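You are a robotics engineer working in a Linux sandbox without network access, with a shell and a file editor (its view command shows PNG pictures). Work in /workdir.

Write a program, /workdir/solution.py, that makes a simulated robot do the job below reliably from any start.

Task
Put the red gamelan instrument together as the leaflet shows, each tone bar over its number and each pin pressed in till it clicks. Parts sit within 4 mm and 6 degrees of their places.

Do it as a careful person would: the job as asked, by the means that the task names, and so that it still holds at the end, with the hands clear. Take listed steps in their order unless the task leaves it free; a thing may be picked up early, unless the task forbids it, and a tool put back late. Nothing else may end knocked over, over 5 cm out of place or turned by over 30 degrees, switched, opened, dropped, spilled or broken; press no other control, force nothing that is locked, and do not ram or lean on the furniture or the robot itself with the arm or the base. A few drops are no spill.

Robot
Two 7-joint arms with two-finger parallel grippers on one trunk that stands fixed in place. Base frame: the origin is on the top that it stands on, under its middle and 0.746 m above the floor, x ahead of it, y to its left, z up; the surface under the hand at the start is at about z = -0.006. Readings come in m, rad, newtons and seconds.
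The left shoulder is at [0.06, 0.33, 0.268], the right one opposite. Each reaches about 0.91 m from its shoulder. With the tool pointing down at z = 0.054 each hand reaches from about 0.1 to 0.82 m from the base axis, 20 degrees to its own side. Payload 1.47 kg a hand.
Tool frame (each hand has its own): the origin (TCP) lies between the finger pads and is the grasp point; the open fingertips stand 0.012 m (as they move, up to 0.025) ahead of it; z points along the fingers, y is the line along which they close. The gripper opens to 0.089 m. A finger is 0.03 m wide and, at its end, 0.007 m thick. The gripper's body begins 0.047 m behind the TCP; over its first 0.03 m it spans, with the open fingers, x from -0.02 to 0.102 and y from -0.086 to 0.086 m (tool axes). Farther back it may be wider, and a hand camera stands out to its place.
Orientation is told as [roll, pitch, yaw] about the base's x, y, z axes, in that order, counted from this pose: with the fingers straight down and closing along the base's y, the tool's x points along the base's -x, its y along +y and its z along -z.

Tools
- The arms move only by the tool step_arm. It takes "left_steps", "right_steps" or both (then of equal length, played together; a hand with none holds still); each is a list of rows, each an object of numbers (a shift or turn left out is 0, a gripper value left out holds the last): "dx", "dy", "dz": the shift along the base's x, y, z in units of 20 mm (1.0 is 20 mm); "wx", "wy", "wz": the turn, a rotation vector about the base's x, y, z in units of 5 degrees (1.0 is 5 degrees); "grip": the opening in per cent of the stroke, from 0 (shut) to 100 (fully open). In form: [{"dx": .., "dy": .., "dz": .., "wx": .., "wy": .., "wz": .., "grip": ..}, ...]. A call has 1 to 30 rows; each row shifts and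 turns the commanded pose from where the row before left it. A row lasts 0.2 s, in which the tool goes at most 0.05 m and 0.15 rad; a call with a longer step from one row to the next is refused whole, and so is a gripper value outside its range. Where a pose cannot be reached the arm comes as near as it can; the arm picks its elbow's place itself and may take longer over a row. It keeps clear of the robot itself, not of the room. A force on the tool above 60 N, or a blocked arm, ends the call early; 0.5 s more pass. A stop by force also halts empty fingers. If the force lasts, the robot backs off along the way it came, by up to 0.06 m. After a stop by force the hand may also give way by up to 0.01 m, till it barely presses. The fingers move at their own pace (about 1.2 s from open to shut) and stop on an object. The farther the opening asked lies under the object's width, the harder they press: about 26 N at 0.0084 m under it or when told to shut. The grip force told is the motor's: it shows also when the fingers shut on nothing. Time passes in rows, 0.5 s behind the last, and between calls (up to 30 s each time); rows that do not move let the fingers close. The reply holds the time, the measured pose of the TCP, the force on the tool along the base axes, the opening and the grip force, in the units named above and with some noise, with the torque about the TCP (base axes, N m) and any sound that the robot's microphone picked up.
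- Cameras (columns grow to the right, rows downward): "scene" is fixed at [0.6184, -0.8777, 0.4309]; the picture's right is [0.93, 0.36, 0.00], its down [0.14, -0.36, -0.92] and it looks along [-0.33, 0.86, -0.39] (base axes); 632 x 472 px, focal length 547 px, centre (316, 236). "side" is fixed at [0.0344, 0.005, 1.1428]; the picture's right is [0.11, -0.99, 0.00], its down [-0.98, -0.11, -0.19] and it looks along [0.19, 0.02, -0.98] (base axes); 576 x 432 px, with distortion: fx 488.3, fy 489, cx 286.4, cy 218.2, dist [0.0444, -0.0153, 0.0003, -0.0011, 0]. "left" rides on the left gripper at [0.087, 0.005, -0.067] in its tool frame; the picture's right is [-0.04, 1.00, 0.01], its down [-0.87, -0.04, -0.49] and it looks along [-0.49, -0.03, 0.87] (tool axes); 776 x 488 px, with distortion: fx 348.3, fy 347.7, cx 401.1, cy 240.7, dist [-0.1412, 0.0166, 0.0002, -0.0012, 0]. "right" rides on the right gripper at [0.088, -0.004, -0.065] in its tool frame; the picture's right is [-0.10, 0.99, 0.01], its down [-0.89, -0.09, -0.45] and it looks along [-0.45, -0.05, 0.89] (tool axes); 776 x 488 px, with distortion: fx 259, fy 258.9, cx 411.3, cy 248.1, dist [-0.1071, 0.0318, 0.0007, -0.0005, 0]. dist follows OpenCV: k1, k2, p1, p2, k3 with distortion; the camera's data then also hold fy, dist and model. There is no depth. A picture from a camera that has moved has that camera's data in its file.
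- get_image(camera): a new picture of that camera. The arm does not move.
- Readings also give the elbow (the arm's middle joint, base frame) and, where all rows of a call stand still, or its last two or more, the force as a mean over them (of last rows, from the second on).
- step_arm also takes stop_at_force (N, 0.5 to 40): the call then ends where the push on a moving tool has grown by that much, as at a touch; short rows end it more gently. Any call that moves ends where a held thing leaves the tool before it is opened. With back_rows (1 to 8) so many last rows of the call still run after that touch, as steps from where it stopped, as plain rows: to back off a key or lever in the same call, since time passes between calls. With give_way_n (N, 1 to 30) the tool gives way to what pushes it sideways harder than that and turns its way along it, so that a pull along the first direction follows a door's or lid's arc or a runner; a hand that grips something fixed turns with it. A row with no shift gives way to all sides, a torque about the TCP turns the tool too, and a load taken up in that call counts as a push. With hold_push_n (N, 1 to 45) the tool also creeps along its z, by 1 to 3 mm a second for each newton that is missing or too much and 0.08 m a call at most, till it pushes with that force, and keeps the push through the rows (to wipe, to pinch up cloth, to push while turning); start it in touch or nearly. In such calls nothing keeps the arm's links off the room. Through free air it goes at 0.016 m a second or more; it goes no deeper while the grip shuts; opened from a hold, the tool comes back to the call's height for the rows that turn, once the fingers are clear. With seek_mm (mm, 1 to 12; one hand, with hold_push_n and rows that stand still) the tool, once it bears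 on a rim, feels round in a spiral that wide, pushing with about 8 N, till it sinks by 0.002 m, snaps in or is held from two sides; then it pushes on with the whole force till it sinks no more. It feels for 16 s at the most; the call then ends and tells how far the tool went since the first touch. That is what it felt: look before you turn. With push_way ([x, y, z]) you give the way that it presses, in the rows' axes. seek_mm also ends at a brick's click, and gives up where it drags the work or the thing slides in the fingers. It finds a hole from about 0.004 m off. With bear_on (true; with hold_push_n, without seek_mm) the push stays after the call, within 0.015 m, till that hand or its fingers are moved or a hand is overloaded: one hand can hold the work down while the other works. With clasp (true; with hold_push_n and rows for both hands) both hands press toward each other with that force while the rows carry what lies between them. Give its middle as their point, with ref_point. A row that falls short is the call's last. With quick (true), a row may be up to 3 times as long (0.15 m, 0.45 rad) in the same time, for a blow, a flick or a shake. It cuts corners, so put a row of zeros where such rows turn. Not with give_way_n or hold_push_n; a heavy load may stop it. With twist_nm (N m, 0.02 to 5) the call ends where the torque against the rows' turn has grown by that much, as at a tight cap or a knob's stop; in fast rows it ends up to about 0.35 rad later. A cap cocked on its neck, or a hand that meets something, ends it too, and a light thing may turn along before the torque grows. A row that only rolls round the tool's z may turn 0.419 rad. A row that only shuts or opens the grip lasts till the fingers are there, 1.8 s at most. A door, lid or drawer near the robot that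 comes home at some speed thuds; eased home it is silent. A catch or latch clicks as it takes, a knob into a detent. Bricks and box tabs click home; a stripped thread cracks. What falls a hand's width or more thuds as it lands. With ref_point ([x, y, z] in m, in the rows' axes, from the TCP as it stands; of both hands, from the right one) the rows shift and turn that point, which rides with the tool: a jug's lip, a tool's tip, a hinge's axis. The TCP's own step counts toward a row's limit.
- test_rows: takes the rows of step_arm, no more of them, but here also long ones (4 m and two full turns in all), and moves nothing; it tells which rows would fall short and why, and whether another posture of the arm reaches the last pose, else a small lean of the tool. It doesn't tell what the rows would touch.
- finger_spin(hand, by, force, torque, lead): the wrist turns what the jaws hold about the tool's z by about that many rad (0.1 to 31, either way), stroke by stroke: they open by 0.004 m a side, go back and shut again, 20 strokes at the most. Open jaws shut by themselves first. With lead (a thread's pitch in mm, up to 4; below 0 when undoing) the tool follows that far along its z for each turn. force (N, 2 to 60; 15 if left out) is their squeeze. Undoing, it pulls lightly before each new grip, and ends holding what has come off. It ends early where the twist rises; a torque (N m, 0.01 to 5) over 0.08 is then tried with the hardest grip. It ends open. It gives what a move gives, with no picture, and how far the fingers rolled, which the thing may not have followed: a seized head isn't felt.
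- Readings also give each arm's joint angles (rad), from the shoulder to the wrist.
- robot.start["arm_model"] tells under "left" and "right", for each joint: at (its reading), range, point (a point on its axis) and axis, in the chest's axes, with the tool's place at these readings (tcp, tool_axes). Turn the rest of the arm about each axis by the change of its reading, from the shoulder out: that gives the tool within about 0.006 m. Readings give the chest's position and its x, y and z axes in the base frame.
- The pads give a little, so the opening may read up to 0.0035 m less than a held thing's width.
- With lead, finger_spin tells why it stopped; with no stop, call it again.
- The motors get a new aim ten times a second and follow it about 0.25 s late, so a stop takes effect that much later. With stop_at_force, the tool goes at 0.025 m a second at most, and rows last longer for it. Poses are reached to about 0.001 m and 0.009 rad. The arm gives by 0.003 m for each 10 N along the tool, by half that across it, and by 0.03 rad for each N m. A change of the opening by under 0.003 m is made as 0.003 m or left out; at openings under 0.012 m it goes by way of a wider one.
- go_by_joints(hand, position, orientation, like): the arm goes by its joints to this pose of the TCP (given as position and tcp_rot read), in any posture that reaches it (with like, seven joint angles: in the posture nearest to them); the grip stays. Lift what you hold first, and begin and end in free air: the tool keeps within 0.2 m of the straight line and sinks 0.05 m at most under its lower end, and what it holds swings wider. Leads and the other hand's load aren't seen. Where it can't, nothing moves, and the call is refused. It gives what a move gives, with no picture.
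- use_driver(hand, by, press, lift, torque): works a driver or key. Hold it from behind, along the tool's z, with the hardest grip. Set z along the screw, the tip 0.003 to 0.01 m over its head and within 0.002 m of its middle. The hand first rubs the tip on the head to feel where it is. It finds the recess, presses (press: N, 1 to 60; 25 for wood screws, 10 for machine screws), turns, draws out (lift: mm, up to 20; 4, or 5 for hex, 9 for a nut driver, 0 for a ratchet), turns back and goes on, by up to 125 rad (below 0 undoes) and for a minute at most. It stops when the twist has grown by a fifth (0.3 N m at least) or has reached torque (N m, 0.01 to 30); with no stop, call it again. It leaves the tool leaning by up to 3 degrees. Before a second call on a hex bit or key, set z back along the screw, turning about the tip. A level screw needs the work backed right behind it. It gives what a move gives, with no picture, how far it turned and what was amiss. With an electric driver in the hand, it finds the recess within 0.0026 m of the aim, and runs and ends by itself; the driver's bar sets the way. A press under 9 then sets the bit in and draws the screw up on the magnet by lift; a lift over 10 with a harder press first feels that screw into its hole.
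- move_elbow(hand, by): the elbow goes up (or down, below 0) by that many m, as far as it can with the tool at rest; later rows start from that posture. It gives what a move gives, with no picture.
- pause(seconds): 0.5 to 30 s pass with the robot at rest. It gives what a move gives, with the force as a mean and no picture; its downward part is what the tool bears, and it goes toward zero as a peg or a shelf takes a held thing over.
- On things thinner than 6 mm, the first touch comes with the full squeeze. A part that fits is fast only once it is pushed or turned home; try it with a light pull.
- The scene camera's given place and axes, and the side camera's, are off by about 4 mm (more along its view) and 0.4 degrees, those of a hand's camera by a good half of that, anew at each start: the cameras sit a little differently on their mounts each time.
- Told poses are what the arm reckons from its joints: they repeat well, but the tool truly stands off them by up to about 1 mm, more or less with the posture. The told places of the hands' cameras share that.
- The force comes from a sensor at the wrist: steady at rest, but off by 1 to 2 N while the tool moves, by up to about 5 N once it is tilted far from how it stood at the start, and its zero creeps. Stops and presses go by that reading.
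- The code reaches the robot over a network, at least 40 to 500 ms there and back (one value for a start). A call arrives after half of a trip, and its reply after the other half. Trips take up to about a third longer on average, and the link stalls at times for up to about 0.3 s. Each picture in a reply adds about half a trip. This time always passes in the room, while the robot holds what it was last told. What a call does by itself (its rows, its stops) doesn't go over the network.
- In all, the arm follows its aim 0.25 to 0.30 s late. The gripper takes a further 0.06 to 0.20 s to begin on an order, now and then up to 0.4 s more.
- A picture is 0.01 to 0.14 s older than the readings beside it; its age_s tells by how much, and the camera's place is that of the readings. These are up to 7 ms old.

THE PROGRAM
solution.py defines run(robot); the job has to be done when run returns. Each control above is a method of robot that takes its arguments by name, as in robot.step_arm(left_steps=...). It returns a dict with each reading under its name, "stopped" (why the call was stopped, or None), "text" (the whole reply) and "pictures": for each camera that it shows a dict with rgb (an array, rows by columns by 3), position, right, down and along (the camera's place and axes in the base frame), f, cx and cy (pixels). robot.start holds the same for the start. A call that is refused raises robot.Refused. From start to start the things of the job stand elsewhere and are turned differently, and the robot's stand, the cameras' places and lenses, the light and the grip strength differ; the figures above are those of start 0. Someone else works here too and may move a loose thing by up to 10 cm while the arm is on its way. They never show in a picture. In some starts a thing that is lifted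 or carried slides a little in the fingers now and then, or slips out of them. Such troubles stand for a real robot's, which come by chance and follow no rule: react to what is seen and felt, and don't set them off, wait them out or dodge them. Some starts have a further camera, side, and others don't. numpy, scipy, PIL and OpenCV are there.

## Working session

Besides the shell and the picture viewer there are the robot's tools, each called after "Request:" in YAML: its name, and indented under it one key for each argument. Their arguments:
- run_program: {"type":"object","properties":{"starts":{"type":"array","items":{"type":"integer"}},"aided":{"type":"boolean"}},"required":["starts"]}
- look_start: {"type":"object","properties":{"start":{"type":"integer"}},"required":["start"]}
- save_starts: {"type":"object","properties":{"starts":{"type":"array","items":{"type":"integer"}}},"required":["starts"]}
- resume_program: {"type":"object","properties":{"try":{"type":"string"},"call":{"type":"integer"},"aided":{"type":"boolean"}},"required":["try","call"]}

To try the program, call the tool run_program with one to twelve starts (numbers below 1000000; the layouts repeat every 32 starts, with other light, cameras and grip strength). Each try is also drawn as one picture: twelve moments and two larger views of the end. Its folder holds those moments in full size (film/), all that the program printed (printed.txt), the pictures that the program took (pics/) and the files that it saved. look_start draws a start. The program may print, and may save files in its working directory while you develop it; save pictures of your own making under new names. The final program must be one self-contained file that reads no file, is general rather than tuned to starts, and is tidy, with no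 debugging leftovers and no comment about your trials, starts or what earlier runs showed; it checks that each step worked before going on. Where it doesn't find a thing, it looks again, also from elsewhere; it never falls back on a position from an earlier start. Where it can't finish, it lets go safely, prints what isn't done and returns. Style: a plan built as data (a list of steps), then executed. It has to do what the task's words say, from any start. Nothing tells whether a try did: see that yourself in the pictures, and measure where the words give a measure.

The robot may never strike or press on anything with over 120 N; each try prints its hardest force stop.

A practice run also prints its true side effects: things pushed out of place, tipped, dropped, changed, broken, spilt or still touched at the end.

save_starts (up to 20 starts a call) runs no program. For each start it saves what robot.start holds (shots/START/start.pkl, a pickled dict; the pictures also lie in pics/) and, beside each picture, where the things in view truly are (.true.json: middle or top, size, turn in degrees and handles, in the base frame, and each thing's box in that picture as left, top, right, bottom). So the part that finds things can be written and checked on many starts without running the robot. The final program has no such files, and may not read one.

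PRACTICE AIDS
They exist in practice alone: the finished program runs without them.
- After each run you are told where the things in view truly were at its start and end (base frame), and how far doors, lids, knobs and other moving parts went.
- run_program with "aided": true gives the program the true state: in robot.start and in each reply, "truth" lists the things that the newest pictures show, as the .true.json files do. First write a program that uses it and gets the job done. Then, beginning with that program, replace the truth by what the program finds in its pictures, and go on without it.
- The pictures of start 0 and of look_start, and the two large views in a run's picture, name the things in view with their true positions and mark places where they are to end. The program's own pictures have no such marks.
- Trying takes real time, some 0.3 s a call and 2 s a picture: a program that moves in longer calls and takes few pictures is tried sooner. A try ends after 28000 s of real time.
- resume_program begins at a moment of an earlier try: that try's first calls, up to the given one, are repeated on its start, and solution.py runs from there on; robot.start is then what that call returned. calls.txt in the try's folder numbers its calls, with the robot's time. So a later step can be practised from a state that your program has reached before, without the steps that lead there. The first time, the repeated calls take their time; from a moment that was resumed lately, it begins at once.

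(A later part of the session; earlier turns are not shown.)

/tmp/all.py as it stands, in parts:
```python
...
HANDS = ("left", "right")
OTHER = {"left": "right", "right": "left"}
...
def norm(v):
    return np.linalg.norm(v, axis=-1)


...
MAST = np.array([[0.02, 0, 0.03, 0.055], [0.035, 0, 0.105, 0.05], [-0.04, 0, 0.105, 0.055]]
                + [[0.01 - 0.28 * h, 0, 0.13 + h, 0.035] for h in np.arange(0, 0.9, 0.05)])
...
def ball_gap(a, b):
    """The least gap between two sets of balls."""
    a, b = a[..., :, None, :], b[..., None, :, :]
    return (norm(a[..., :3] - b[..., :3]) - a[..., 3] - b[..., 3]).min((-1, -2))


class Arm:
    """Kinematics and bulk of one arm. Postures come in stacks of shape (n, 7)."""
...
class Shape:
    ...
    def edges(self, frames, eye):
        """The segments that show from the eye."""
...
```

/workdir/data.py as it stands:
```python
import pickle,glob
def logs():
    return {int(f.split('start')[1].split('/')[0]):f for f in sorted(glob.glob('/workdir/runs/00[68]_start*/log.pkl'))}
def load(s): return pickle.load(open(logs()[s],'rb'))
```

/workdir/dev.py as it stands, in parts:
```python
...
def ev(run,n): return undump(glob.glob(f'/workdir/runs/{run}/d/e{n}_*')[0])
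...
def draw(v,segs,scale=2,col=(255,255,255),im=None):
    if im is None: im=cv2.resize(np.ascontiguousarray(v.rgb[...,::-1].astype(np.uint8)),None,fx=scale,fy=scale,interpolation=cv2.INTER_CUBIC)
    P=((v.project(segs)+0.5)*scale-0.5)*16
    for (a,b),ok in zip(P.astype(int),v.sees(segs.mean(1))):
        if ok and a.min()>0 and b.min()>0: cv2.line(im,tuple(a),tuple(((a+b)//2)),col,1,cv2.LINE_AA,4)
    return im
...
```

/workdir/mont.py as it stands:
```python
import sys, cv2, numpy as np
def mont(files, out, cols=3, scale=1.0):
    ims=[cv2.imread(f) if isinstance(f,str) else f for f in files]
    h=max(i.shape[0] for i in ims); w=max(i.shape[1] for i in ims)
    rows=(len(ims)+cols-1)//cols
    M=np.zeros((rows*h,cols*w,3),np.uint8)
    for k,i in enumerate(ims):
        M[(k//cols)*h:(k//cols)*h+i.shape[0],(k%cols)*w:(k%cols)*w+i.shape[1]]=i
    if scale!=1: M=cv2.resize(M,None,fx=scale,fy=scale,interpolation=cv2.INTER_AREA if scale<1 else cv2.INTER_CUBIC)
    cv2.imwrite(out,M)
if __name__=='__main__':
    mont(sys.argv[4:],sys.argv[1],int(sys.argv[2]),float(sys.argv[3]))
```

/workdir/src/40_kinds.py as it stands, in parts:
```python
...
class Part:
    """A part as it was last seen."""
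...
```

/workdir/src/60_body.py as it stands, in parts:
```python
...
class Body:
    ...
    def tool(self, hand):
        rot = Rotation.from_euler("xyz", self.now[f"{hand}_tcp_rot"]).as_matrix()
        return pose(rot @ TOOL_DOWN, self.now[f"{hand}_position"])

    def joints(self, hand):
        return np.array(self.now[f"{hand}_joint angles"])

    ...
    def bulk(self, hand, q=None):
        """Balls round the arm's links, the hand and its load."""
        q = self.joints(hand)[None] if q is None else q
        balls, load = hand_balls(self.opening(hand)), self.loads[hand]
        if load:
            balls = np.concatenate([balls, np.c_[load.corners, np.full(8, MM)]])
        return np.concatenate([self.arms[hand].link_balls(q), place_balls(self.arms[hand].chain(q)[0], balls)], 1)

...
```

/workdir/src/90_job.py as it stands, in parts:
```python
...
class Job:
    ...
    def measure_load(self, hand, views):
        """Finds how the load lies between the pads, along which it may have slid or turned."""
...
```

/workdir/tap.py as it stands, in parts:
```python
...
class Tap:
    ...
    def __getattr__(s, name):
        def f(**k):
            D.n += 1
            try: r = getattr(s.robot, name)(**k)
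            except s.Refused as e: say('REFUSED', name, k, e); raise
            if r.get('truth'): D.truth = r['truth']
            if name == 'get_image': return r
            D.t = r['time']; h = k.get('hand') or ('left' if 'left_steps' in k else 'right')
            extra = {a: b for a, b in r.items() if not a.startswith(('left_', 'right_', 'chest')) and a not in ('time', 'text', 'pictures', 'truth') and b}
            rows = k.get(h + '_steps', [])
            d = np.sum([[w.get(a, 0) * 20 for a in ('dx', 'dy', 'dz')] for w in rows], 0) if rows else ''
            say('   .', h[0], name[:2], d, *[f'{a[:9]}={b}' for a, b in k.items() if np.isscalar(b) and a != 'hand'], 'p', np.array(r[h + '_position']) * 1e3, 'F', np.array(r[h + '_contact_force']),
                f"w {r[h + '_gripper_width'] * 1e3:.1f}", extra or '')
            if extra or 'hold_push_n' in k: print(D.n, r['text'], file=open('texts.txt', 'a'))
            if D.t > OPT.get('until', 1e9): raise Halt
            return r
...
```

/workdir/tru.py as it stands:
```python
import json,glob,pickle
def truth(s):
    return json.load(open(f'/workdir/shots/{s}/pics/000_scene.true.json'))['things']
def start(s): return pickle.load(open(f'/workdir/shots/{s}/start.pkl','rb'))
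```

Request:
run_program:
  starts: [0,2,12,28]
  aided: true

```text
start 0: the program ran to its end; ended at 261 s after 129 calls; force stops 0; side effects: none; picture: runs/009_start0/film.png
truly, at the start (base frame, m): saron trough middle [0.297, 0.015, 0.035], turned -89.0 degrees; tone bar middle [0.277, -0.403, 0.019], turned 180.0 degrees; tone bar middle [0.152, 0.414, 0.017], turned 179.0 degrees; tone bar middle [0.334, -0.412, 0.019], turned 1.0 degrees; tone bar middle [0.304, 0.417, 0.017], turned 0.0 degrees; tone bar middle [0.233, 0.411, 0.017], turned -12.0 degrees; tone bar middle [0.375, 0.445, 0.017], turned -3.0 degrees; tone bar middle [0.21, -0.392, 0.019], turned 176.0 degrees; end scroll middle [0.512, 0.3, 0.015], turned -77.0 degrees; end scroll middle [0.474, -0.193, 0.051], turned 112.0 degrees; wooden mallet middle [0.437, -0.363, 0.024], turned -108.0 degrees; bar pin middle [0.595, 0.387, 0.002], turned -128.0 degrees; bar pin middle [0.168, 0.026, 0.002], turned -86.0 degrees; bar pin middle [0.498, 0.433, 0.002], turned 137.0 degrees; bar pin middle [0.5, -0.058, 0.002], turned -115.0 degrees; bar pin middle [0.416, 0.051, 0.002], turned -159.0 degrees
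truly, at the end (base frame, m): saron trough middle [0.297, 0.015, 0.035], turned -89.0 degrees; tone bar middle [0.322, 0.2, 0.061], turned -89.0 degrees; tone bar middle [0.152, 0.414, 0.017], turned 179.0 degrees; tone bar middle [0.334, -0.412, 0.019], turned 1.0 degrees; tone bar middle [0.304, 0.417, 0.017], turned 0.0 degrees; tone bar middle [0.233, 0.411, 0.017], turned -12.0 degrees; tone bar middle [0.375, 0.445, 0.017], turned -3.0 degrees; tone bar middle [0.21, -0.392, 0.019], turned 176.0 degrees; end scroll middle [0.512, 0.3, 0.015], turned -77.0 degrees; end scroll middle [0.474, -0.193, 0.051], turned 112.0 degrees; wooden mallet middle [0.437, -0.363, 0.024], turned -108.0 degrees; bar pin middle [0.168, 0.026, 0.002], turned -86.0 degrees; bar pin middle [0.498, 0.433, 0.002], turned 137.0 degrees; bar pin middle [0.5, -0.058, 0.002], turned -115.0 degrees; bar pin middle [0.416, 0.051, 0.002], turned -159.0 degrees; bar pin middle [0.541, -0.329, 0.002], turned -58.0 degrees
Trying to lay tone bar 1 over its number: the right arm cannot get out of the way
Trying to lay tone bar 1 over its number: the right arm cannot get out of the way
Trying to lay tone bar 1 over its number: the right arm cannot get out of the way
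Trying to lay tone bar 1 over its number: the right arm cannot get out of the way
Trying to lay tone bar 2 over its number: the fingers cannot get at the tone bar 2
Trying to lay tone bar 2 over its number: the fingers cannot get at the tone bar 2
halted
real 315 cpu 54 sim 261 calls 129 MB 468

start 2: the program ran to its end; ended at 263 s after 147 calls; force stops 0; side effects: none; picture: runs/009_start2/film.png
truly, at the start (base frame, m): saron trough middle [0.288, -0.2, 0.033], turned -90.0 degrees; tone bar middle [0.29, -0.572, 0.018], turned 173.0 degrees; tone bar middle [0.36, 0.205, 0.017], turned -2.0 degrees; tone bar middle [0.142, 0.169, 0.017], turned -174.0 degrees; tone bar middle [0.271, 0.205, 0.017], turned 17.0 degrees; tone bar middle [0.367, -0.591, 0.018], turned -2.0 degrees; tone bar middle [0.213, 0.192, 0.017], turned -169.0 degrees; tone bar middle [0.222, -0.561, 0.018], turned 158.0 degrees; end scroll middle [0.537, 0.119, 0.014], turned -29.0 degrees; end scroll middle [0.578, -0.488, 0.014], turned -79.0 degrees; wooden mallet middle [0.45, -0.589, 0.023], turned -98.0 degrees; bar pin middle [0.505, -0.161, 0.001], turned -121.0 degrees; bar pin middle [0.503, -0.226, 0.001], turned 82.0 degrees; bar pin middle [0.515, -0.069, 0.001], turned 104.0 degrees; bar pin middle [0.416, -0.076, 0.001], turned 140.0 degrees; bar pin middle [0.458, -0.34, 0.001], turned 14.0 degrees
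truly, at the end (base frame, m): saron trough middle [0.288, -0.2, 0.033], turned -90.0 degrees; tone bar middle [0.312, -0.026, 0.057], turned -90.0 degrees; tone bar middle [0.315, -0.084, 0.057], turned -90.0 degrees; tone bar middle [0.49, 0.29, -0.002], turned 156.0 degrees; tone bar middle [0.271, 0.205, 0.017], turned 17.0 degrees; tone bar middle [0.367, -0.591, 0.018], turned -2.0 degrees; tone bar middle [0.213, 0.192, 0.017], turned -169.0 degrees; tone bar middle [0.222, -0.561, 0.018], turned 158.0 degrees; end scroll middle [0.537, 0.119, 0.014], turned -29.0 degrees; end scroll middle [0.578, -0.488, 0.014], turned -79.0 degrees; wooden mallet middle [0.45, -0.589, 0.023], turned -98.0 degrees; bar pin middle [0.505, -0.161, 0.001], turned -121.0 degrees; bar pin middle [0.503, -0.226, 0.001], turned 82.0 degrees; bar pin middle [0.515, -0.069, 0.001], turned 104.0 degrees; bar pin middle [0.416, -0.076, 0.001], turned 140.0 degrees; bar pin middle [0.458, -0.34, 0.001], turned 14.0 degrees
One view is left out: go_by_joints was refused: it found no way there; nothing moved
Trying to lay tone bar 3 over its number: go_by_joints was refused: it found no way there; nothing moved
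Trying to lay tone bar 3 over its number: go_by_joints was refused: it found no way there; nothing moved
Trying to lay tone bar 3 over its number: go_by_joints was refused: it found no way there; nothing moved
Trying to lay tone bar 3 over its number: go_by_joints was refused: it found no way there; nothing moved
halted
real 319 cpu 59 sim 263 calls 147 MB 397

start 12: the program ran to its end; ended at 261 s after 160 calls; force stops 0; side effects: the hand isn't clear of saron bar1; picture: runs/009_start12/film.png
truly, at the start (base frame, m): saron trough middle [0.269, 0.181, 0.035], turned -87.0 degrees; tone bar middle [0.199, 0.564, 0.022], turned -21.0 degrees; tone bar middle [0.148, 0.586, 0.022], turned 154.0 degrees; tone bar middle [0.278, -0.207, 0.024], turned 178.0 degrees; tone bar middle [0.296, 0.562, 0.022], turned -6.0 degrees; tone bar middle [0.365, -0.202, 0.024], turned -3.0 degrees; tone bar middle [0.397, 0.562, 0.022], turned -33.0 degrees; tone bar middle [0.225, -0.209, 0.024], turned -5.0 degrees; end scroll middle [0.573, 0.498, 0.018], turned -35.0 degrees; end scroll middle [0.567, -0.118, 0.018], turned 114.0 degrees; wooden mallet middle [0.119, -0.115, 0.011], turned -75.0 degrees; bar pin middle [0.485, 0.362, 0.006], turned 32.0 degrees; bar pin middle [0.494, 0.145, 0.006], turned 65.0 degrees; bar pin middle [0.397, 0.05, 0.006], turned 93.0 degrees; bar pin middle [0.396, 0.163, 0.006], turned -92.0 degrees; bar pin middle [0.348, 0.472, 0.006], turned -6.0 degrees
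truly, at the end (base frame, m): saron trough middle [0.269, 0.181, 0.035], turned -87.0 degrees; tone bar middle [0.161, 0.02, 0.028], turned -81.0 degrees; tone bar middle [0.148, 0.586, 0.022], turned 154.0 degrees; tone bar middle [0.278, -0.207, 0.024], turned 178.0 degrees; tone bar middle [0.296, 0.562, 0.022], turned -6.0 degrees; tone bar middle [0.365, -0.202, 0.024], turned -3.0 degrees; tone bar middle [0.397, 0.562, 0.022], turned -33.0 degrees; tone bar middle [0.225, -0.209, 0.024], turned -5.0 degrees; end scroll middle [0.573, 0.498, 0.018], turned -35.0 degrees; end scroll middle [0.567, -0.118, 0.018], turned 114.0 degrees; wooden mallet middle [0.119, -0.115, 0.011], turned -75.0 degrees; bar pin middle [0.485, 0.362, 0.006], turned 32.0 degrees; bar pin middle [0.494, 0.145, 0.006], turned 65.0 degrees; bar pin middle [0.397, 0.05, 0.006], turned 93.0 degrees; bar pin middle [0.396, 0.163, 0.006], turned -92.0 degrees; bar pin middle [0.348, 0.472, 0.006], turned -6.0 degrees
One view is left out: go_by_joints was refused: it found no way there; nothing moved
Trying to lay tone bar 1 over its number: the tone bar 1 is no longer where it was
Trying to lay tone bar 1 over its number: the tone bar 1 is no longer where it was
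Trying to lay tone bar 1 over its number: the tone bar 1 is no longer where it was
Trying to lay tone bar 1 over its number: the tone bar 1 is no longer where it was
halted
real 313 cpu 53 sim 261 calls 160 MB 405

start 28: the program ran to its end; ended at 262 s after 121 calls; force stops 0; side effects: none; picture: runs/009_start28/film.png
truly, at the start (base frame, m): saron trough middle [0.315, 0.194, 0.03], turned -85.0 degrees; tone bar middle [0.247, 0.56, 0.014], turned -155.0 degrees; tone bar middle [0.121, 0.543, 0.014], turned 22.0 degrees; tone bar middle [0.325, -0.173, 0.015], turned 27.0 degrees; tone bar middle [0.274, -0.19, 0.015], turned 25.0 degrees; tone bar middle [0.197, 0.54, 0.014], turned -153.0 degrees; tone bar middle [0.396, -0.149, 0.015], turned -147.0 degrees; tone bar middle [0.308, 0.59, 0.014], turned -160.0 degrees; end scroll middle [0.631, 0.499, 0.011], turned -89.0 degrees; end scroll middle [0.682, -0.115, 0.011], turned -30.0 degrees; wooden mallet middle [0.551, -0.261, 0.004], turned -174.0 degrees; bar pin middle [0.519, 0.332, -0.001], turned 18.0 degrees; bar pin middle [0.535, 0.087, -0.001], turned -155.0 degrees; bar pin middle [0.528, 0.242, -0.001], turned -59.0 degrees; bar pin middle [0.664, -0.071, -0.001], turned 136.0 degrees; bar pin middle [0.451, 0.202, -0.001], turned -94.0 degrees
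truly, at the end (base frame, m): saron trough middle [0.316, 0.194, 0.03], turned -85.0 degrees; tone bar middle [0.326, 0.369, 0.054], turned -85.0 degrees; tone bar middle [0.331, 0.311, 0.054], turned -85.0 degrees; tone bar middle [0.325, -0.173, 0.015], turned 27.0 degrees; tone bar middle [0.274, -0.19, 0.015], turned 25.0 degrees; tone bar middle [0.197, 0.54, 0.014], turned -153.0 degrees; tone bar middle [0.396, -0.149, 0.015], turned -147.0 degrees; tone bar middle [0.308, 0.59, 0.014], turned -160.0 degrees; end scroll middle [0.631, 0.499, 0.011], turned -89.0 degrees; end scroll middle [0.682, -0.115, 0.011], turned -30.0 degrees; wooden mallet middle [0.551, -0.261, 0.004], turned -174.0 degrees; bar pin middle [0.519, 0.332, -0.001], turned 18.0 degrees; bar pin middle [0.535, 0.087, -0.001], turned -155.0 degrees; bar pin middle [0.528, 0.242, -0.001], turned -59.0 degrees; bar pin middle [0.664, -0.071, -0.001], turned 136.0 degrees; bar pin middle [0.451, 0.202, -0.001], turned -94.0 degrees
halted
real 303 cpu 54 sim 262 calls 121 MB 408
```

```bash
cd /workdir && sed -n '18,80p' runs/009_start28/log.txt | cut -c1-330; grep -h REFUSED runs/009_*/log.txt | sed -E 's/([0-9]\.[0-9]{2})[0-9]+/\1/g' | cut -c1-220
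```

```text
[26 45s]    . r go  p [ 389.9 -381.9  568.4] F [-0.2  0.   0. ] w 88.8 {'head pan, tilt': [0.382, 1.019]}
[27 47s]    . r go  p [ 215.5 -485.3  560.1] F [ 0.   0.2 -0.1] w 88.8 {'head pan, tilt': [0.382, 1.019]}
[27 47s] park  right ->  (0.2s)
[28 49s]    . l go  p [337.7  75.4 199.4] F [-0.1  0.   0. ] w 88.8 {'head pan, tilt': [0.382, 1.019]}
[30 53s]    . l go  p [337.9  76.  198.9] F [ 0.5  0.3 -0.3] w 88.8 {'head pan, tilt': [0.382, 1.019]}
[32 57s]    . l go  p [337.7  75.9 199.4] F [ 0.   0.1 -0.1] w 88.8 {'head pan, tilt': [0.382, 1.019]}
[34 60s]    . l go  p [201.4 388.7 281. ] F [ 0.6  0.2 -0.3] w 88.8 {'head pan, tilt': [0.382, 1.019]}
[36 63s]    . l go  p [190.4 678.8 281.1] F [ 0.1  0.6 -0.3] w 88.8 {'head pan, tilt': [0.382, 1.019]}
[38 66s]    . l go  p [509.4 679.1 281.4] F [ 0.2  0.5 -0.6] w 88.8 {'head pan, tilt': [0.382, 1.019]}
[40 70s]    . l go  p [523.  366.5 280.5] F [-0.1  0.  -0.1] w 88.8 {'head pan, tilt': [0.382, 1.019]}
[41 70s] take_stock e1 tone bar 1 -> <tone bar 1 [246.4 560.1  14.7] 0.77> <tone bar 5 [196.4 539.3  14.7] 0.77> <tone bar 3 [ 324.3 -173.8   15. ] 0.76> <tone bar 7 [307.7 589.1  14.3] 0.69> <tone bar 2 [121.1 543.1  14.9] 0.68> <tone bar 4 [ 274.  -190.7   15.1] 0.66> <tone bar 6 [ 395.6 -149.8   14.7] 0.66> <tone bar 2 [474.8
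[41 70s] take_stock e2 pin -> <pin [527.8 242.5  -1.5] 0.91> <pin [535.9  86.3  -1.9] 0.81> <pin [482.9 481.2  -1.6] 0.74> <pin [450.8 202.2  -1.6] 0.73> <pin [519.  329.8  -2.3] 0.68> <pin [ 96.9 134.7  -1.5] 0.64> <pin [665.1 -70.9  -1.8] 0.64> <pin [ 22.8 270.2  52.3] 0.49> <pin [403.4 407.6  49.2] 0.43> <pin [ 16.2 395.5   8
[41 70s] take_stock e3 scroll -> <scroll [ 680.8 -114.3   12.2] 0.58> <scroll [631.4 499.7  11.7] 0.58> (8.1s)
[41 70s] take_stock e4 mallet -> <mallet [ 550.7 -260.8    6.2] 0.75> (2.3s)
[41 70s] >> carry_out e5 lay tone bar 1 over its number
[42 103s]    . l go  p [281.5 646.7 193.3] F [ 0.3  0.8 -0.1] w 88.8 {'head pan, tilt': [0.382, 1.019]}
[44 106s]    . l st [-58.2 -27.1  -6.9] p [222.3 619.6 186.4] F [ 0.1  0.9 -0.9] w 88.8 {"left joints allow a turn about the tool's z of": [0.698, -5.585], 'head pan, tilt': [0.382, 1.019]}
[46 108s]    . l st [-60.9 -38.8   7.8] p [161.1 580.6 194.3] F [-0.8  0.7 -0.5] w 88.8 {"left joints allow a turn about the tool's z of": [1.571, -6.283], 'head pan, tilt': [0.382, 1.019]}
[47 108s] take_stock e6 tone bar 1 0.07 -> <tone bar 1 [246.5 560.2  13.9] 0.91> <tone bar 5 [196.4 539.5  14.1] 0.86> <tone bar 7 [307.9 589.3  13.6] 0.83> (1.3s)
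[47 108s] choose e7 <tone bar 1 [246.5 560.2  13.9] 0.91> -> Way(9.7 left use 0 c 0.3 w 38 o 44) (0.2s)
[47 108s] >> pick_up e8 <tone bar 1 [246.5 560.2  13.9] 0.91> Way(9.7 left use 0 c 0.3 w 38 o 44)
[48 113s]    . l go  p [242.6 570.2 174.7] F [-0.1  0.6  0. ] w 88.8 {'head pan, tilt': [0.382, 1.019]}
[49 115s]    . l st [0 0 0] p [242.6 570.7 175.3] F [-0.1  0.3 -0.3] w 44.4 {"left joints allow a turn about the tool's z of": [1.92, -6.109], 'head pan, tilt': [0.382, 1.019]}
[50 119s]    . l st [ -0.6  -0.4 -90.4] stop_at_f=6.0 p [242.  570.3  83.3] F [-0.1  0.1  0.3] w 44.4 {"left joints allow a turn about the tool's z of": [1.745, -5.934], 'head pan, tilt': [0.382, 1.019]}
[52 123s]    . l st [ -0.    0.4 -48.5] stop_at_f=4 p [242.1 570.6  35.4] F [0.4 0.6 0.3] w 44.4 {"left joints allow a turn about the tool's z of": [1.047, -5.236], 'head pan, tilt': [0.382, 1.019]}
[53 125s]    . l st [0 0 0] p [242.  570.5  35.4] F [0.4 0.6 0.4] w 38.0 {"left joints allow a turn about the tool's z of": [1.047, -5.236], 'head pan, tilt': [0.382, 1.019]}
[54 127s]    . l st [ 0.  0. 30.] stop_at_f=40 p [242.6 570.6  65.7] F [ 0.1  0.1 -3.8] w 38.0 {"left joints allow a turn about the tool's z of": [1.047, -5.934], 'head pan, tilt': [0.382, 1.019]}
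[55 128s]    . l st [  0.   0. 109.] p [242.3 570.4 174. ] F [ 0.5  0.1 -3.2] w 38.0 {"left joints allow a turn about the tool's z of": [1.92, -6.109], 'head pan, tilt': [0.382, 1.019]}
[56 128s] measure_load e9 left -> [-1.  -0.1 -0.1  0.  -0.1 -0. ] 0.33 (0.0s)
[56 128s] >> insert e10 left lay tone bar 1 over its number
[57 132s]    . l go  p [314.  368.  174.7] F [ 0.1  0.  -3.1] w 38.0 {'head pan, tilt': [0.382, 1.019]}
[58 136s]    . l st [ -0.2  -0.2 -65. ] stop_at_f=15 p [314.2 368.3 110.6] F [ 0.1  0.3 -3.1] w 38.0 {"left joints allow a turn about the tool's z of": [3.84, -4.014], 'head pan, tilt': [0.382, 1.019]}
[59 136s] measure_load e11 left -> [-0.4  0.3  0.1 -0.  -0.   0. ] 0.64 (0.1s)
[59 136s] drift   -> [ 0.4 -0.   1.1  0.   0.  -0.1] (0.0s)
[60 138s]    . l st [ 0.2 -0.5 -9.7] stop_at_f=6.0 p [313.7 367.8 100.6] F [ 0.3 -0.1 -3.3] w 38.0 {"left joints allow a turn about the tool's z of": [3.84, -4.014], 'head pan, tilt': [0.382, 1.019]}
[61 141s]    . l st [  0.7   0.  -25.7] stop_at_f=4 p [314.7 367.8  75.5] F [ 0.   0.3 -3. ] w 38.0 {"left joints allow a turn about the tool's z of": [3.84, -3.84], 'head pan, tilt': [0.382, 1.019]}
[62 142s]    . l st [0 0 0] p [315.2 367.6  75.4] F [ 0.3 -0.1 -0.3] w 47.6 {"left joints allow a turn about the tool's z of": [3.84, -3.84], 'head pan, tilt': [0.382, 1.019]}
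[63 144s]    . l st [ 0.  0. 25.] stop_at_f=20 p [315.3 367.8 100.4] F [-0.3  0.1 -0.4] w 47.6 {"left joints allow a turn about the tool's z of": [3.84, -4.014], 'head pan, tilt': [0.382, 1.019]}
[64 146s]    . l st [ 0.   0.  74.3] p [315.  367.7 175.1] F [ 0.6  0.2 -0.2] w 47.6 {"left joints allow a turn about the tool's z of": [4.189, -4.189], 'head pan, tilt': [0.382, 1.019]}
[65 146s] >> carry_out e12 lay tone bar 2 over its number
[66 150s]    . l go  p [113.3 519.4 215.4] F [ 0.7 -0.4  0.1] w 47.6 {'head pan, tilt': [0.382, 1.019]}
[68 153s]    . l st [ 67.6  19.9 -27.5] p [180.8 539.7 187.2] F [ 1.  -0.1  0.2] w 47.6 {"left joints allow a turn about the tool's z of": [6.283, -2.094], 'head pan, tilt': [0.382, 1.019]}
[70 155s]    . l st [ 56.6  28.6 -13.5] p [237.1 569.  174. ] F [ 1.3 -0.6 -0.2] w 47.6 {"left joints allow a turn about the tool's z of": [5.411, -0.524], 'head pan, tilt': [0.382, 1.019]}
[71 155s] take_stock e13 tone bar 2 0.07 -> <tone bar 2 [121.5 543.   13.8] 0.91> (1.1s)
[71 155s] choose e14 <tone bar 2 [121.5 543.   13.8] 0.91> -> Way(12.1 left use 2 c 1.3 w 38 o 44) (0.2s)
[71 155s] >> pick_up e15 <tone bar 2 [121.5 543.   13.8] 0.91> Way(12.1 left use 2 c 1.3 w 38 o 44)
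[72 160s]    . l go  p [104.2 583.7 174.8] F [ 0.4  0.3 -0.2] w 47.6 {'head pan, tilt': [0.382, 1.019]}
[73 162s]    . l st [0 0 0] p [104.3 583.8 174.8] F [ 0.2  0.4 -0.1] w 43.6 {"left joints allow a turn about the tool's z of": [4.712, -3.665], 'head pan, tilt': [0.382, 1.019]}
[74 166s]    . l st [  1.   -0.1 -89.6] stop_at_f=6.0 p [106.5 583.3  84.6] F [ 0.8  0.2 -0.2] w 43.6 {"left joints allow a turn about the tool's z of": [4.363, -3.142], 'head pan, tilt': [0.382, 1.019]}
[76 170s]    . l st [ -1.7   0.1 -49.3] stop_at_f=4 p [104.6 583.5  36. ] F [ 0.4  0.3 -0.1] w 43.6 {"left joints allow a turn about the tool's z of": [4.363, -2.967], 'head pan, tilt': [0.382, 1.019]}
[77 172s]    . l st [0 0 0] p [104.6 583.5  36.2] F [0.5 0.2 0. ] w 38.0 {"left joints allow a turn about the tool's z of": [4.363, -2.967], 'head pan, tilt': [0.382, 1.019]}
[78 174s]    . l st [ 0.  0. 30.] stop_at_f=40 p [104.6 583.   66. ] F [ 0.4  0.2 -4. ] w 38.0 {"left joints allow a turn about the tool's z of": [4.363, -3.142], 'head pan, tilt': [0.382, 1.019]}
[79 175s]    . l st [  0.    0.  108.7] p [104.2 583.  175. ] F [ 0.5  0.2 -4. ] w 38.0 {"left joints allow a turn about the tool's z of": [4.712, -3.665], 'head pan, tilt': [0.382, 1.019]}
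[79 175s] >> set_down e16 left
[80 178s]    . l go  p [354.3 374.8 220.9] F [ 0.1  0.5 -3.7] w 38.0 {'head pan, tilt': [0.382, 1.019]}
[81 181s]    . l go  p [211.1  17.  174.4] F [ 0.7  0.1 -3.7] w 38.0 {'head pan, tilt': [0.382, 1.019]}
[82 189s]    . l st [  -0.2   -0.2 -157.5] stop_at_f=3 p [211.8  17.4  19.2] F [ 0.4 -0.3 -4.1] w 38.0 {"left joints allow a turn about the tool's z of": [4.712, -1.571], 'head pan, tilt': [0.382, 1.019]}
[83 190s]    . l st [0 0 0] p [211.1  17.   19.1] F [0.5 0.  0. ] w 47.6 {"left joints allow a turn about the tool's z of": [4.712, -1.571], 'head pan, tilt': [0.382, 1.019]}
[84 192s]    . l st [ 0.  0. 30.] stop_at_f=20 p [211.1  17.3  48.8] F [ 0.7  0.2 -0.4] w 47.6 {"left joints allow a turn about the tool's z of": [4.538, -1.396], 'head pan, tilt': [0.382, 1.019]}
[85 194s]    . l st [  0.    0.  125.9] p [211.4  17.5 175.1] F [ 0.3  0.  -0.5] w 47.6 {"left joints allow a turn about the tool's z of": [5.411, -2.443], 'head pan, tilt': [0.382, 1.019]}
[86 196s]    . r go  p [ 250.5 -439.6  560. ] F [0.  0.  0.4] w 88.8 {'head pan, tilt': [0.382, 1.019]}
[86 196s] park  right ->  (0.1s)
[87 198s]    . l go  p [126.5  32.6 186.9] F [-0.1  0.6 -0.9] w 47.6 {'head pan, tilt': [0.382, 1.019]}
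[34 49s] REFUSED go_by_joints {'hand': 'left', 'position': [0.15, 0.37, 0.28], 'like': [-0.83, -1.12, 0.0, 2.62, 0.15, 1.92, -2.80], 'orientation': [-0.05, 0.31, 1.12]} it found no way there; nothing moved
[14 17s] REFUSED go_by_joints {'hand': 'right', 'position': [0.16, -0.30, 0.27], 'like': [0.72, -1.02, 0.0, 2.65, -0.19, 1.90, 2.76], 'orientation': [-0.04, 0.43, 1.06]} it found no way there; nothing moved
[95 178s] REFUSED go_by_joints {'hand': 'right', 'position': [0.13, 0.16, 0.26], 'like': [1.35, 0.00, 0.04, 1.95, 0.01, 1.09, -0.87], 'orientation': [0.06, 0.06, -0.85]} it found no way there; nothing moved
[102 185s] REFUSED go_by_joints {'hand': 'right', 'position': [0.14, 0.15, 0.17], 'like': [1.41, 0.12, 0.0, 2.03, -0.02, 0.96, -0.24], 'orientation': [0.02, 0.00, -1.46]} it found no way there; nothing moved
[109 193s] REFUSED go_by_joints {'hand': 'right', 'position': [0.14, 0.17, 0.17], 'like': [1.41, 0.20, 0.0, 1.94, -0.01, 0.99, -0.25], 'orientation': [0.00, -0.00, -1.46]} it found no way there; nothing moved
[116 200s] REFUSED go_by_joints {'hand': 'right', 'position': [0.13, 0.15, 0.17], 'like': [1.42, 0.12, 0.0, 2.04, -0.05, 0.96, -0.21], 'orientation': [0.05, -0.00, -1.46]} it found no way there; nothing moved
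```

```bash
cd /workdir && grep -v '   \. ' runs/009_start12/log.txt | cut -c1-200 | sed -n '7,50p'; grep -v '   \. ' runs/009_start0/log.txt | cut -c1-200 | tail -12
```

```text
[40 57s] take_stock e1 tone bar 1 -> <tone bar 2 [148.2 585.7  23. ] 0.86> <tone bar 1 [198.6 564.2  24.3] 0.81> <tone bar 4 [295.4 562.   22.2] 0.81> <tone bar 6 [397.6 562.2  21.5] 0.77> <tone bar 7
[40 57s] take_stock e2 pin -> <pin [396.7  49.2   5.2] 0.96> <pin [494.1 145.4   6.5] 0.90> <pin [395.7 162.9   6.9] 0.90> <pin [102.1 100.6   6.5] 0.89> <pin [480.2 212.4   7. ] 0.86> <pin [347.9 471
[40 57s] take_stock e3 scroll -> <scroll [ 566.  -118.9   19. ] 0.78> <scroll [573.3 498.6  17.4] 0.73> (1.7s)
[40 57s] take_stock e4 mallet -> <mallet [ 118.4 -114.8   12.1] 0.68> (2.2s)
[40 57s] >> carry_out e5 lay tone bar 1 over its number
[46 86s] take_stock e6 tone bar 1 0.07 -> <tone bar 1 [199.1 564.2  22.4] 0.93> <tone bar 2 [148.4 585.8  22.2] 0.92> (1.2s)
[46 86s] choose e7 <tone bar 1 [199.1 564.2  22.4] 0.93> -> Way(15.6 left use 2 c 0.0 w 35 o 47) (0.5s)
[46 86s] >> pick_up e8 <tone bar 1 [199.1 564.2  22.4] 0.93> Way(15.6 left use 2 c 0.0 w 35 o 47)
[54 105s] >> set_down e9 left
[61 121s] park  right ->  (0.1s)
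[67 126s] take_stock e10 tone bar 1 0.07 -> <tone bar 1 [164.5  18.7  29.5] 0.91> (1.0s)
[67 126s] choose e11 <tone bar 1 [164.5  18.7  29.5] 0.91> -> Way(4.3 left use 2 c 0.1 w 35 o 47) (0.1s)
[67 126s] >> pick_up e12 <tone bar 1 [164.5  18.7  29.5] 0.91> Way(4.3 left use 2 c 0.1 w 35 o 47)
[71 134s] !! pick_up e12 the tone bar 1 is no longer where it was
[71 134s] !! carry_out e5 the tone bar 1 is no longer where it was
[72 135s] >> carry_out e13 lay tone bar 1 over its number
[78 140s] take_stock e14 tone bar 1 0.07 -> <tone bar 1 [164.6  18.8  28.8] 0.90> (0.9s)
[78 140s] choose e15 <tone bar 1 [164.6  18.8  28.8] 0.90> -> Way(5.4 left use 2 c 0.7 w 35 o 47) (0.1s)
[78 140s] >> pick_up e16 <tone bar 1 [164.6  18.8  28.8] 0.90> Way(5.4 left use 2 c 0.7 w 35 o 47)
[82 148s] !! pick_up e16 the tone bar 1 is no longer where it was
[82 148s] !! carry_out e13 the tone bar 1 is no longer where it was
[83 149s] >> carry_out e17 lay tone bar 1 over its number
[89 155s] take_stock e18 tone bar 1 0.07 -> <tone bar 1 [164.5  18.9  29.5] 0.89> (1.0s)
[89 155s] choose e19 <tone bar 1 [164.5  18.9  29.5] 0.89> -> Way(6.0 left use 2 c 1.4 w 35 o 47) (0.1s)
[89 155s] >> pick_up e20 <tone bar 1 [164.5  18.9  29.5] 0.89> Way(6.0 left use 2 c 1.4 w 35 o 47)
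[93 162s] !! pick_up e20 the tone bar 1 is no longer where it was
[93 162s] !! carry_out e17 the tone bar 1 is no longer where it was
[94 163s] >> carry_out e21 lay tone bar 1 over its number
[100 168s] take_stock e22 tone bar 1 0.07 -> <tone bar 1 [164.8  18.8  28.9] 0.91> (0.8s)
[100 168s] choose e23 <tone bar 1 [164.8  18.8  28.9] 0.91> -> Way(7.2 left use 2 c 0.1 w 35 o 47) (0.1s)
[100 168s] >> pick_up e24 <tone bar 1 [164.8  18.8  28.9] 0.91> Way(7.2 left use 2 c 0.1 w 35 o 47)
[104 175s] !! pick_up e24 the tone bar 1 is no longer where it was
[104 175s] !! carry_out e21 the tone bar 1 is no longer where it was
[105 177s] >> carry_out e25 lay tone bar 1 over its number
[106 178s] park  right ->  (0.1s)
[112 183s] take_stock e26 tone bar 1 0.07 -> <tone bar 1 [164.6  18.7  29.3] 0.90> (0.8s)
[112 183s] choose e27 <tone bar 1 [164.6  18.7  29.3] 0.90> -> Way(8.1 left use 2 c 1.3 w 35 o 47) (0.1s)
[112 183s] >> pick_up e28 <tone bar 1 [164.6  18.7  29.3] 0.90> Way(8.1 left use 2 c 1.3 w 35 o 47)
[113 185s] park  right ->  (0.1s)
[121 199s] >> set_down e29 left
[127 212s] park  right ->  (0.1s)
[133 216s] take_stock e30 tone bar 1 0.07 -> <tone bar 1 [160.   20.3  27.7] 0.92> (0.8s)
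[133 216s] choose e31 <tone bar 1 [160.   20.3  27.7] 0.92> -> Way(8.1 left use 2 c 1.3 w 35 o 47) (0.1s)
[133 216s] >> pick_up e32 <tone bar 1 [160.   20.3  27.7] 0.92> Way(8.1 left use 2 c 1.3 w 35 o 47)
[105 224s] park  right ->  (0.1s)
[108 230s] measure_load e26 left -> [ 0.4 -0.4 -0.2  0.   0.1 -0. ] 0.80 (0.1s)
[108 230s] drift   -> [-0.1  0.2  0.2  0.   0.   0. ] (0.0s)
[114 240s] >> carry_out e27 lay tone bar 2 over its number
[120 247s] take_stock e28 tone bar 2 0.07 -> <tone bar 2 [150.9 413.7  16.3] 0.90> (0.9s)
[120 247s] choose e29 <tone bar 2 [150.9 413.7  16.3] 0.90> -> Way(1000.0 None ) (0.1s)
[120 247s] !! carry_out e27 the fingers cannot get at the tone bar 2
[120 247s] >> carry_out e30 lay tone bar 2 over its number
[126 254s] take_stock e31 tone bar 2 0.07 -> <tone bar 2 [151.5 413.8  17.2] 0.89> (1.2s)
[126 254s] choose e32 <tone bar 2 [151.5 413.8  17.2] 0.89> -> Way(1000.0 None ) (0.1s)
[126 254s] !! carry_out e30 the fingers cannot get at the tone bar 2
[126 254s] >> carry_out e33 lay tone bar 2 over its number
```

```bash
cd /workdir && sed -i "s/not a.startswith(('left_', 'right_', 'chest'))/not a.startswith(('left', 'right', 'chest', 'head'))/" tap.py && cat >> dev.py <<'E'
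def pic(run,n):
    return cv2.imdecode(pickle.load(open(f'/workdir/runs/{run}/d/v{n}.pkl','rb'))[1]['rgb'],1)[...,::-1].copy()
def over(v,parts,scale=1,im=None,col=(255,0,255)):
    for p in parts: im=draw(v,p.kind.shape.edges(p.frame,v.eye),scale,col,im)
    return im
E
cat > /tmp/m.py <<'E'
from dev import *
ims=[pic('009_start12',65),pic('009_start12',71)]
for n in (9,11):
    c=ev('009_start28',n); job=c['job']; h,views=c['args']; job.measure_load(h,views); L=job.body.loads[h]
    ims.append(over(views[0],[Part(L.kind,job.body.tool(h)@L.frame)]))
mont(ims,'v/a.png',2)
E
./py /tmp/m.py
```

```text
(no output)
```

View /workdir/v/a.png

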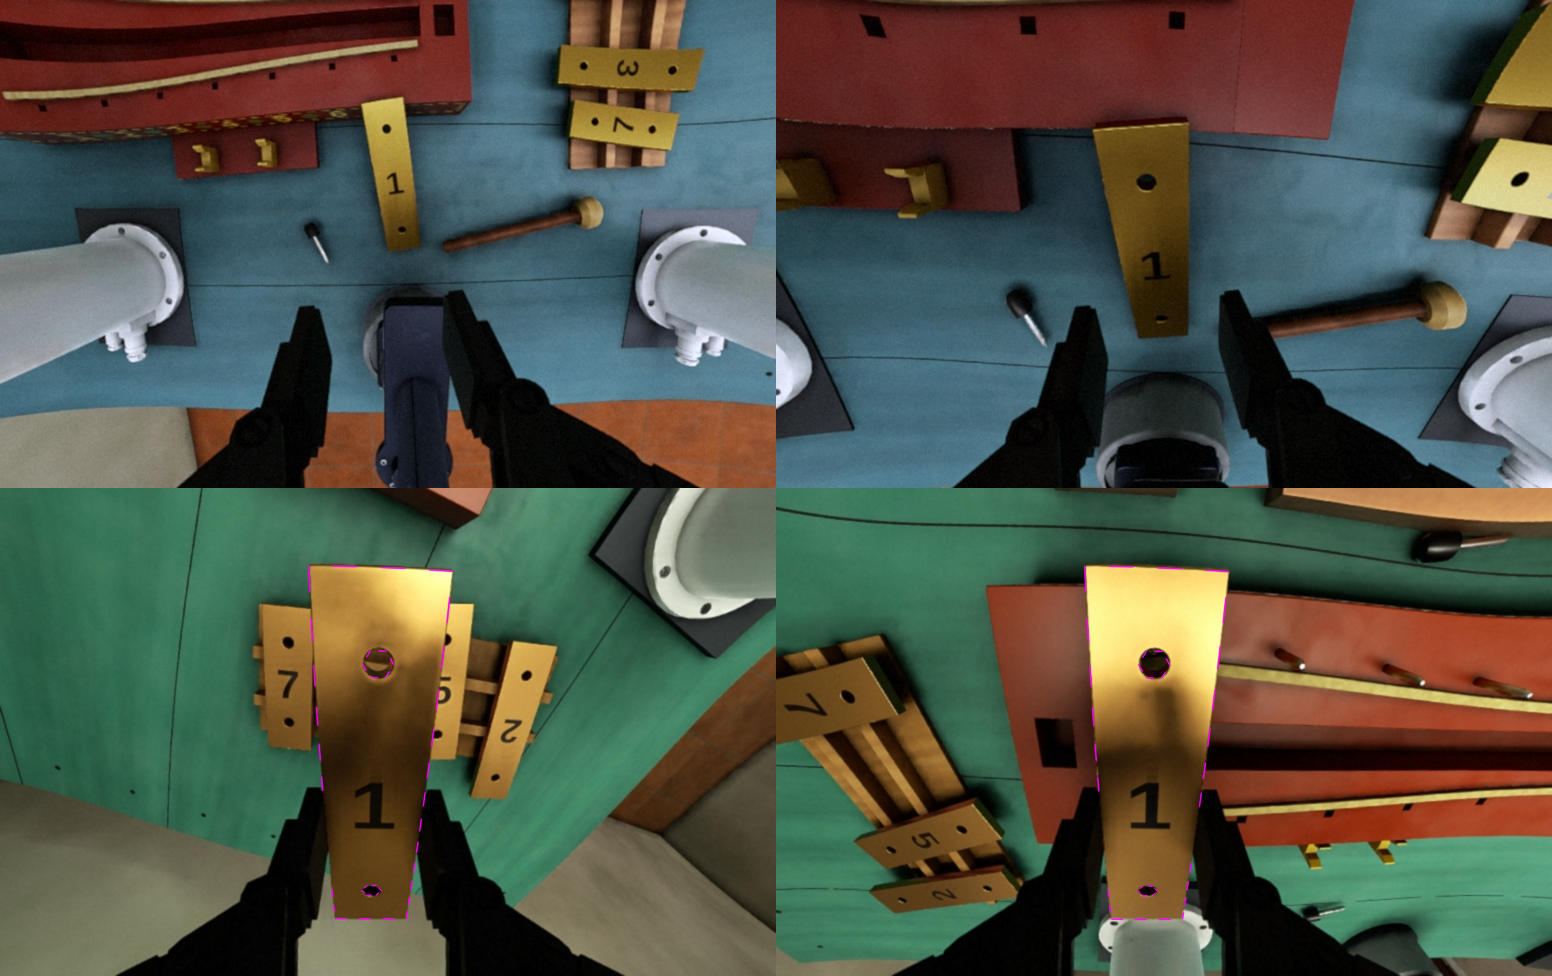

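```bash
cd /workdir && cat > /tmp/m.py <<'E'
from dev import *
import tru
out=[]
for s in range(32):
    st=tru.start(s); arms={h:Arm(h,st) for h in HANDS}
    if s<4: print([a.shoulder*1e3 for a in arms.values()])
    for t in tru.truth(s)[1:]:
        c=np.array(t['centre'])
        for h,a in list(arms.items())+[('mast',None)]:
            d=(c-(a.shoulder if a else 0))[:2]
            if norm(d)<(0.175 if a else 0.14): out.append((round(norm(d)*1e3),s,h,t['name'],(d*1e3).round(),t['yaw']))
for o in sorted(out,key=lambda o:o[0]): print(*o)
a=arms['left']; print(a.points*1e3,a.at)
E
./py /tmp/m.py
```

```text
[array([ 60.1, 329.9, 268.1]), array([  60.1, -330.1,  268.1])]
[array([ 60.1, 329.9, 267.9]), array([  60.1, -330.1,  267.9])]
[array([ 60. , 330.1, 268. ]), array([  60. , -329.9,  268. ])]
[array([ 59.9, 329.9, 267.9]), array([  59.9, -330.1,  267.9])]
101 24 left bar pin [ 99. -20.] -26.0
107 13 right bar pin [ 29. 103.] -125.0
116 10 mast bar pin [116.   3.] -88.0
116 29 left end scroll [ -35. -111.] 119.0
120 17 right end scroll [112.  44.] -168.0
122 22 right tone bar [114.  43.] 9.0
125 0 left tone bar [92. 84.] 179.0
131 7 right tone bar [116. -62.] 161.0
133 11 left bar pin [127. -39.] -176.0
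133 20 left tone bar [110.  75.] 20.0
133 31 right tone bar [ 66. 115.] -175.0
134 10 left tone bar [130.  33.] -176.0
134 22 mast end scroll [  16. -133.] -101.0
137 9 right end scroll [106.  87.] 74.0
145 18 left tone bar [-26. 143.] 14.0
147 19 right bar pin [ 18. 146.] -158.0
148 8 right tone bar [148. -13.] -134.0
148 9 left tone bar [148.   9.] 168.0
151 19 left tone bar [  95. -117.] 171.0
155 27 left tone bar [141. -65.] -41.0
156 21 right tone bar [155. -13.] 171.0
158 14 left tone bar [  25. -156.] -22.0
161 25 right tone bar [  75. -143.] -3.0
162 0 right tone bar [150. -62.] 176.0
166 4 right tone bar [166.  -3.] 163.0
167 18 left tone bar [ 45. 161.] -166.0
167 30 left tone bar [ 103. -132.] -168.0
174 22 right tone bar [165.  55.] -172.0
[[ 60.  329.9 268.1]
 [ 60.  329.9 268.1]
 [-29.7 259.4 538. ]
 [ 14.7 279.1 557.9]
 [330.3 430.7 585. ]
 [330.3 430.7 585. ]
 [398.2 464.9 487.9]] [-0.667 -0.4    0.23   2.106  0.09   1.426  2.673]
```

```bash
cd /workdir && cat > /tmp/m.py <<'E'
from dev import *
import re
np.set_printoptions(precision=2)
for run in ('009_start2',):
    L=open(f'runs/{run}/log.txt').read().splitlines(); last=None
    for l in L:
        m=re.search(r'>> \w+ e(\d+)',l)
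        if m: last=int(m.group(1))
        if 'REFUSED' in l and last:
            k=eval(l[l.index('{'):l.index('}')+1]); b=ev(run,last)['job'].body; h=k['hand']; o=OTHER[h]
            q=np.linspace(b.joints(h),k['like'],9); B=b.bulk(h,q)
            print(last,b.joints(h),q[-1],'other',b.joints(o),b.tool(o)[:3,3])
            print(' mast',ball_gap(B,MAST),'col',ball_gap(B,b.arms[o].column),'arm',ball_gap(B,b.bulk(o)))
E
./py /tmp/m.py; sed -E 's/\{.*\}//' runs/009_start2/log.txt | awk '/carry_out e2[0-9]|carry_out e19/{f=1} f' | cut -c1-150 | head -50
```

```text
22 [ 1.27  0.14  0.1   1.92  0.13  1.12 -1.88] [ 1.36  0.    0.05  1.95  0.01  1.1  -0.88] other [-0.27 -0.5   0.    1.48  0.    2.17  1.04] [0.27 0.39 0.56]
 mast [0.12 0.12 0.13 0.13 0.13 0.13 0.12 0.12 0.12] col [0.06 0.07 0.07 0.07 0.06 0.06 0.05 0.05 0.05] arm [0.11 0.09 0.08 0.07 0.07 0.06 0.05 0.05 0.04]
26 [ 1.28 -0.09  0.14  2.25  0.11  0.81 -1.35] [ 1.41  0.13  0.    2.04 -0.03  0.97 -0.25] other [-0.27 -0.5   0.    1.48  0.    2.17  1.04] [0.27 0.39 0.56]
 mast [0.08 0.08 0.08 0.09 0.09 0.1  0.11 0.11 0.11] col [0.09 0.07 0.06 0.04 0.03 0.02 0.02 0.02 0.03] arm [0.1  0.09 0.08 0.07 0.07 0.07 0.08 0.07 0.08]
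30 [ 1.16 -0.08  0.29  2.22  0.09  0.84 -1.33] [ 1.42  0.2   0.    1.94 -0.01  1.   -0.25] other [-0.27 -0.5   0.    1.48  0.    2.17  1.04] [0.27 0.39 0.56]
 mast [0.08 0.08 0.09 0.09 0.1  0.11 0.12 0.12 0.12] col [0.09 0.07 0.05 0.03 0.02 0.01 0.   0.   0.01] arm [0.09 0.08 0.07 0.06 0.06 0.06 0.06 0.06 0.06]
34 [ 1.24 -0.11  0.16  2.29  0.18  0.79 -1.44] [ 1.43  0.12  0.    2.05 -0.06  0.96 -0.22] other [-0.27 -0.5   0.    1.48  0.    2.17  1.04] [0.27 0.39 0.56]
 mast [0.08 0.08 0.08 0.09 0.09 0.1  0.1  0.11 0.11] col [0.1  0.08 0.07 0.05 0.04 0.03 0.02 0.02 0.02] arm [0.11 0.1  0.09 0.08 0.07 0.07 0.08 0.07 0.07]
[86 165s] >> carry_out e19 lay tone bar 3 over its number
[87 169s]    . l go  p [272.5 387.4 560.4] F [ 0.3 -0.3  0.1] w 47.5 
[87 169s] park  left ->  (0.1s)
[88 170s]    . r go  p [ 408.  -285.6  530.3] F [ 0.3 -0.2  0.1] w 47.5 
[89 173s]    . r go  p [257.3 172.7 175.5] F [ 0.4 -0.9 -0.2] w 47.5 
[91 176s]    . r st [-59.2  -2.5  10.4] p [197.7 171.2 186.4] F [ 0.  -0.6 -0.1] w 47.5 
[93 178s]    . r st [-72.1 -12.   23.9] p [136.6 161.2 207.7] F [-0.1  0.2  0.2] w 47.5 
[94 178s] take_stock e20 tone bar 3 0.07 -> <tone bar 3 [142. 169.  18.] 0.93> (0.9s)
[94 178s] choose e21 <tone bar 3 [142. 169.  18.] 0.93> -> Way(10.3 right use 0 c 0.3 w 38 o 44) (0.1s)
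[94 178s] >> pick_up e22 <tone bar 3 [142. 169.  18.] 0.93> Way(10.3 right use 0 c 0.3 w 38 o 44)
[95 178s] REFUSED go_by_joints  it found no way there; nothing moved
[95 178s] !! pick_up e22 go_by_joints was refused: it found no way there; nothing moved
[95 178s] !! carry_out e19 go_by_joints was refused: it found no way there; nothing moved
[95 178s] >> carry_out e23 lay tone bar 3 over its number
[96 182s]    . r go  p [252.2 151.8 180.1] F [ 0.5 -1.1  0. ] w 47.5 
[98 183s]    . r st [-67.8  -4.    8.7] p [184.3 147.9 189.2] F [ 0.6 -0.3  0.2] w 47.5 
[100 185s]    . r st [-69.7 -10.   20. ] p [114.7 137.7 208.3] F [ 0.7 -0.4  0. ] w 47.5 
[101 185s] take_stock e24 tone bar 3 0.07 -> <tone bar 3 [142.  168.9  18.1] 0.94> (0.8s)
[101 185s] choose e25 <tone bar 3 [142.  168.9  18.1] 0.94> -> Way(11.6 right use 0 c 0.3 w 38 o 44) (0.1s)
[101 185s] >> pick_up e26 <tone bar 3 [142.  168.9  18.1] 0.94> Way(11.6 right use 0 c 0.3 w 38 o 44)
[102 185s] REFUSED go_by_joints  it found no way there; nothing moved
[102 185s] !! pick_up e26 go_by_joints was refused: it found no way there; nothing moved
[102 185s] !! carry_out e23 go_by_joints was refused: it found no way there; nothing moved
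[102 185s] >> carry_out e27 lay tone bar 3 over its number
[103 189s]    . r go  p [250.4 148.7 179.9] F [ 0.8 -1.2  0. ] w 47.5 
[105 191s]    . r st [-60.8  -9.5   6.4] p [189.8 139.2 185.3] F [ 0.3 -0.1 -0.1] w 47.5 
[107 193s]    . r st [-79.4   2.2  25.8] p [110.  141.5 211.9] F [ 0.3  0.2 -0.2] w 47.5 
[108 193s] take_stock e28 tone bar 3 0.07 -> <tone bar 3 [142.  168.8  17.7] 0.94> (0.8s)
[108 193s] choose e29 <tone bar 3 [142.  168.8  17.7] 0.94> -> Way(13.1 right use 0 c 0.3 w 38 o 44) (0.1s)
[108 193s] >> pick_up e30 <tone bar 3 [142.  168.8  17.7] 0.94> Way(13.1 right use 0 c 0.3 w 38 o 44)
[109 193s] REFUSED go_by_joints  it found no way there; nothing moved
[109 193s] !! pick_up e30 go_by_joints was refused: it found no way there; nothing moved
[109 193s] !! carry_out e27 go_by_joints was refused: it found no way there; nothing moved
[109 193s] >> carry_out e31 lay tone bar 3 over its number
[110 197s]    . r go  p [245.1 156.  180. ] F [ 0.5 -1.   0.1] w 47.5 
[112 198s]    . r st [-62.6 -17.8   7.5] p [182.9 137.6 188.1] F [ 0.5 -0.6 -0.1] w 47.5 
[114 200s]    . r st [-61.7  -4.7  18.1] p [121.  133.  206.6] F [ 0.2 -0.3  0.4] w 47.5 
[115 200s] take_stock e32 tone bar 3 0.07 -> <tone bar 3 [141.9 168.7  17.6] 0.94> (0.9s)
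[115 200s] choose e33 <tone bar 3 [141.9 168.7  17.6] 0.94> -> Way(14.5 right use 0 c 0.3 w 38 o 44) (0.1s)
[115 200s] >> pick_up e34 <tone bar 3 [141.9 168.7  17.6] 0.94> Way(14.5 right use 0 c 0.3 w 38 o 44)
[116 200s] REFUSED go_by_joints  it found no way there; nothing moved
[116 200s] !! pick_up e34 go_by_joints was refused: it found no way there; nothing moved
[116 200s] !! carry_out e31 go_by_joints was refused: it found no way there; nothing moved
[116 200s] >> carry_out e35 lay tone bar 3 over its number
[117 204s]    . r go  p [230.4 128.7 185.8] F [ 0.9 -0.9  0.3] w 47.5 
[119 205s]    . r st [-63.7  -6.5   0.9] p [167.1 122.1 186.8] F [ 0.9 -0.5  0.2] w 47.5 
[121 207s]    . r st [-72.    2.2  16.5] p [ 95.1 123.9 202.2] F [ 0.6 -0.1 -0.2] w 47.5 
[122 207s] take_stock e36 tone bar 3 0.07 -> <tone bar 3 [141.6 168.8  17.4] 0.94> (0.9s)
[122 207s] choose e37 <tone bar 3 [141.6 168.8  17.4] 0.94> -> Way(15.1 right use 2 c 1.8 w 38 o 44) (0.1s)
[122 207s] >> pick_up e38 <tone bar 3 [141.6 168.8  17.4] 0.94> Way(15.1 right use 2 c 1.8 w 38 o 44)
```

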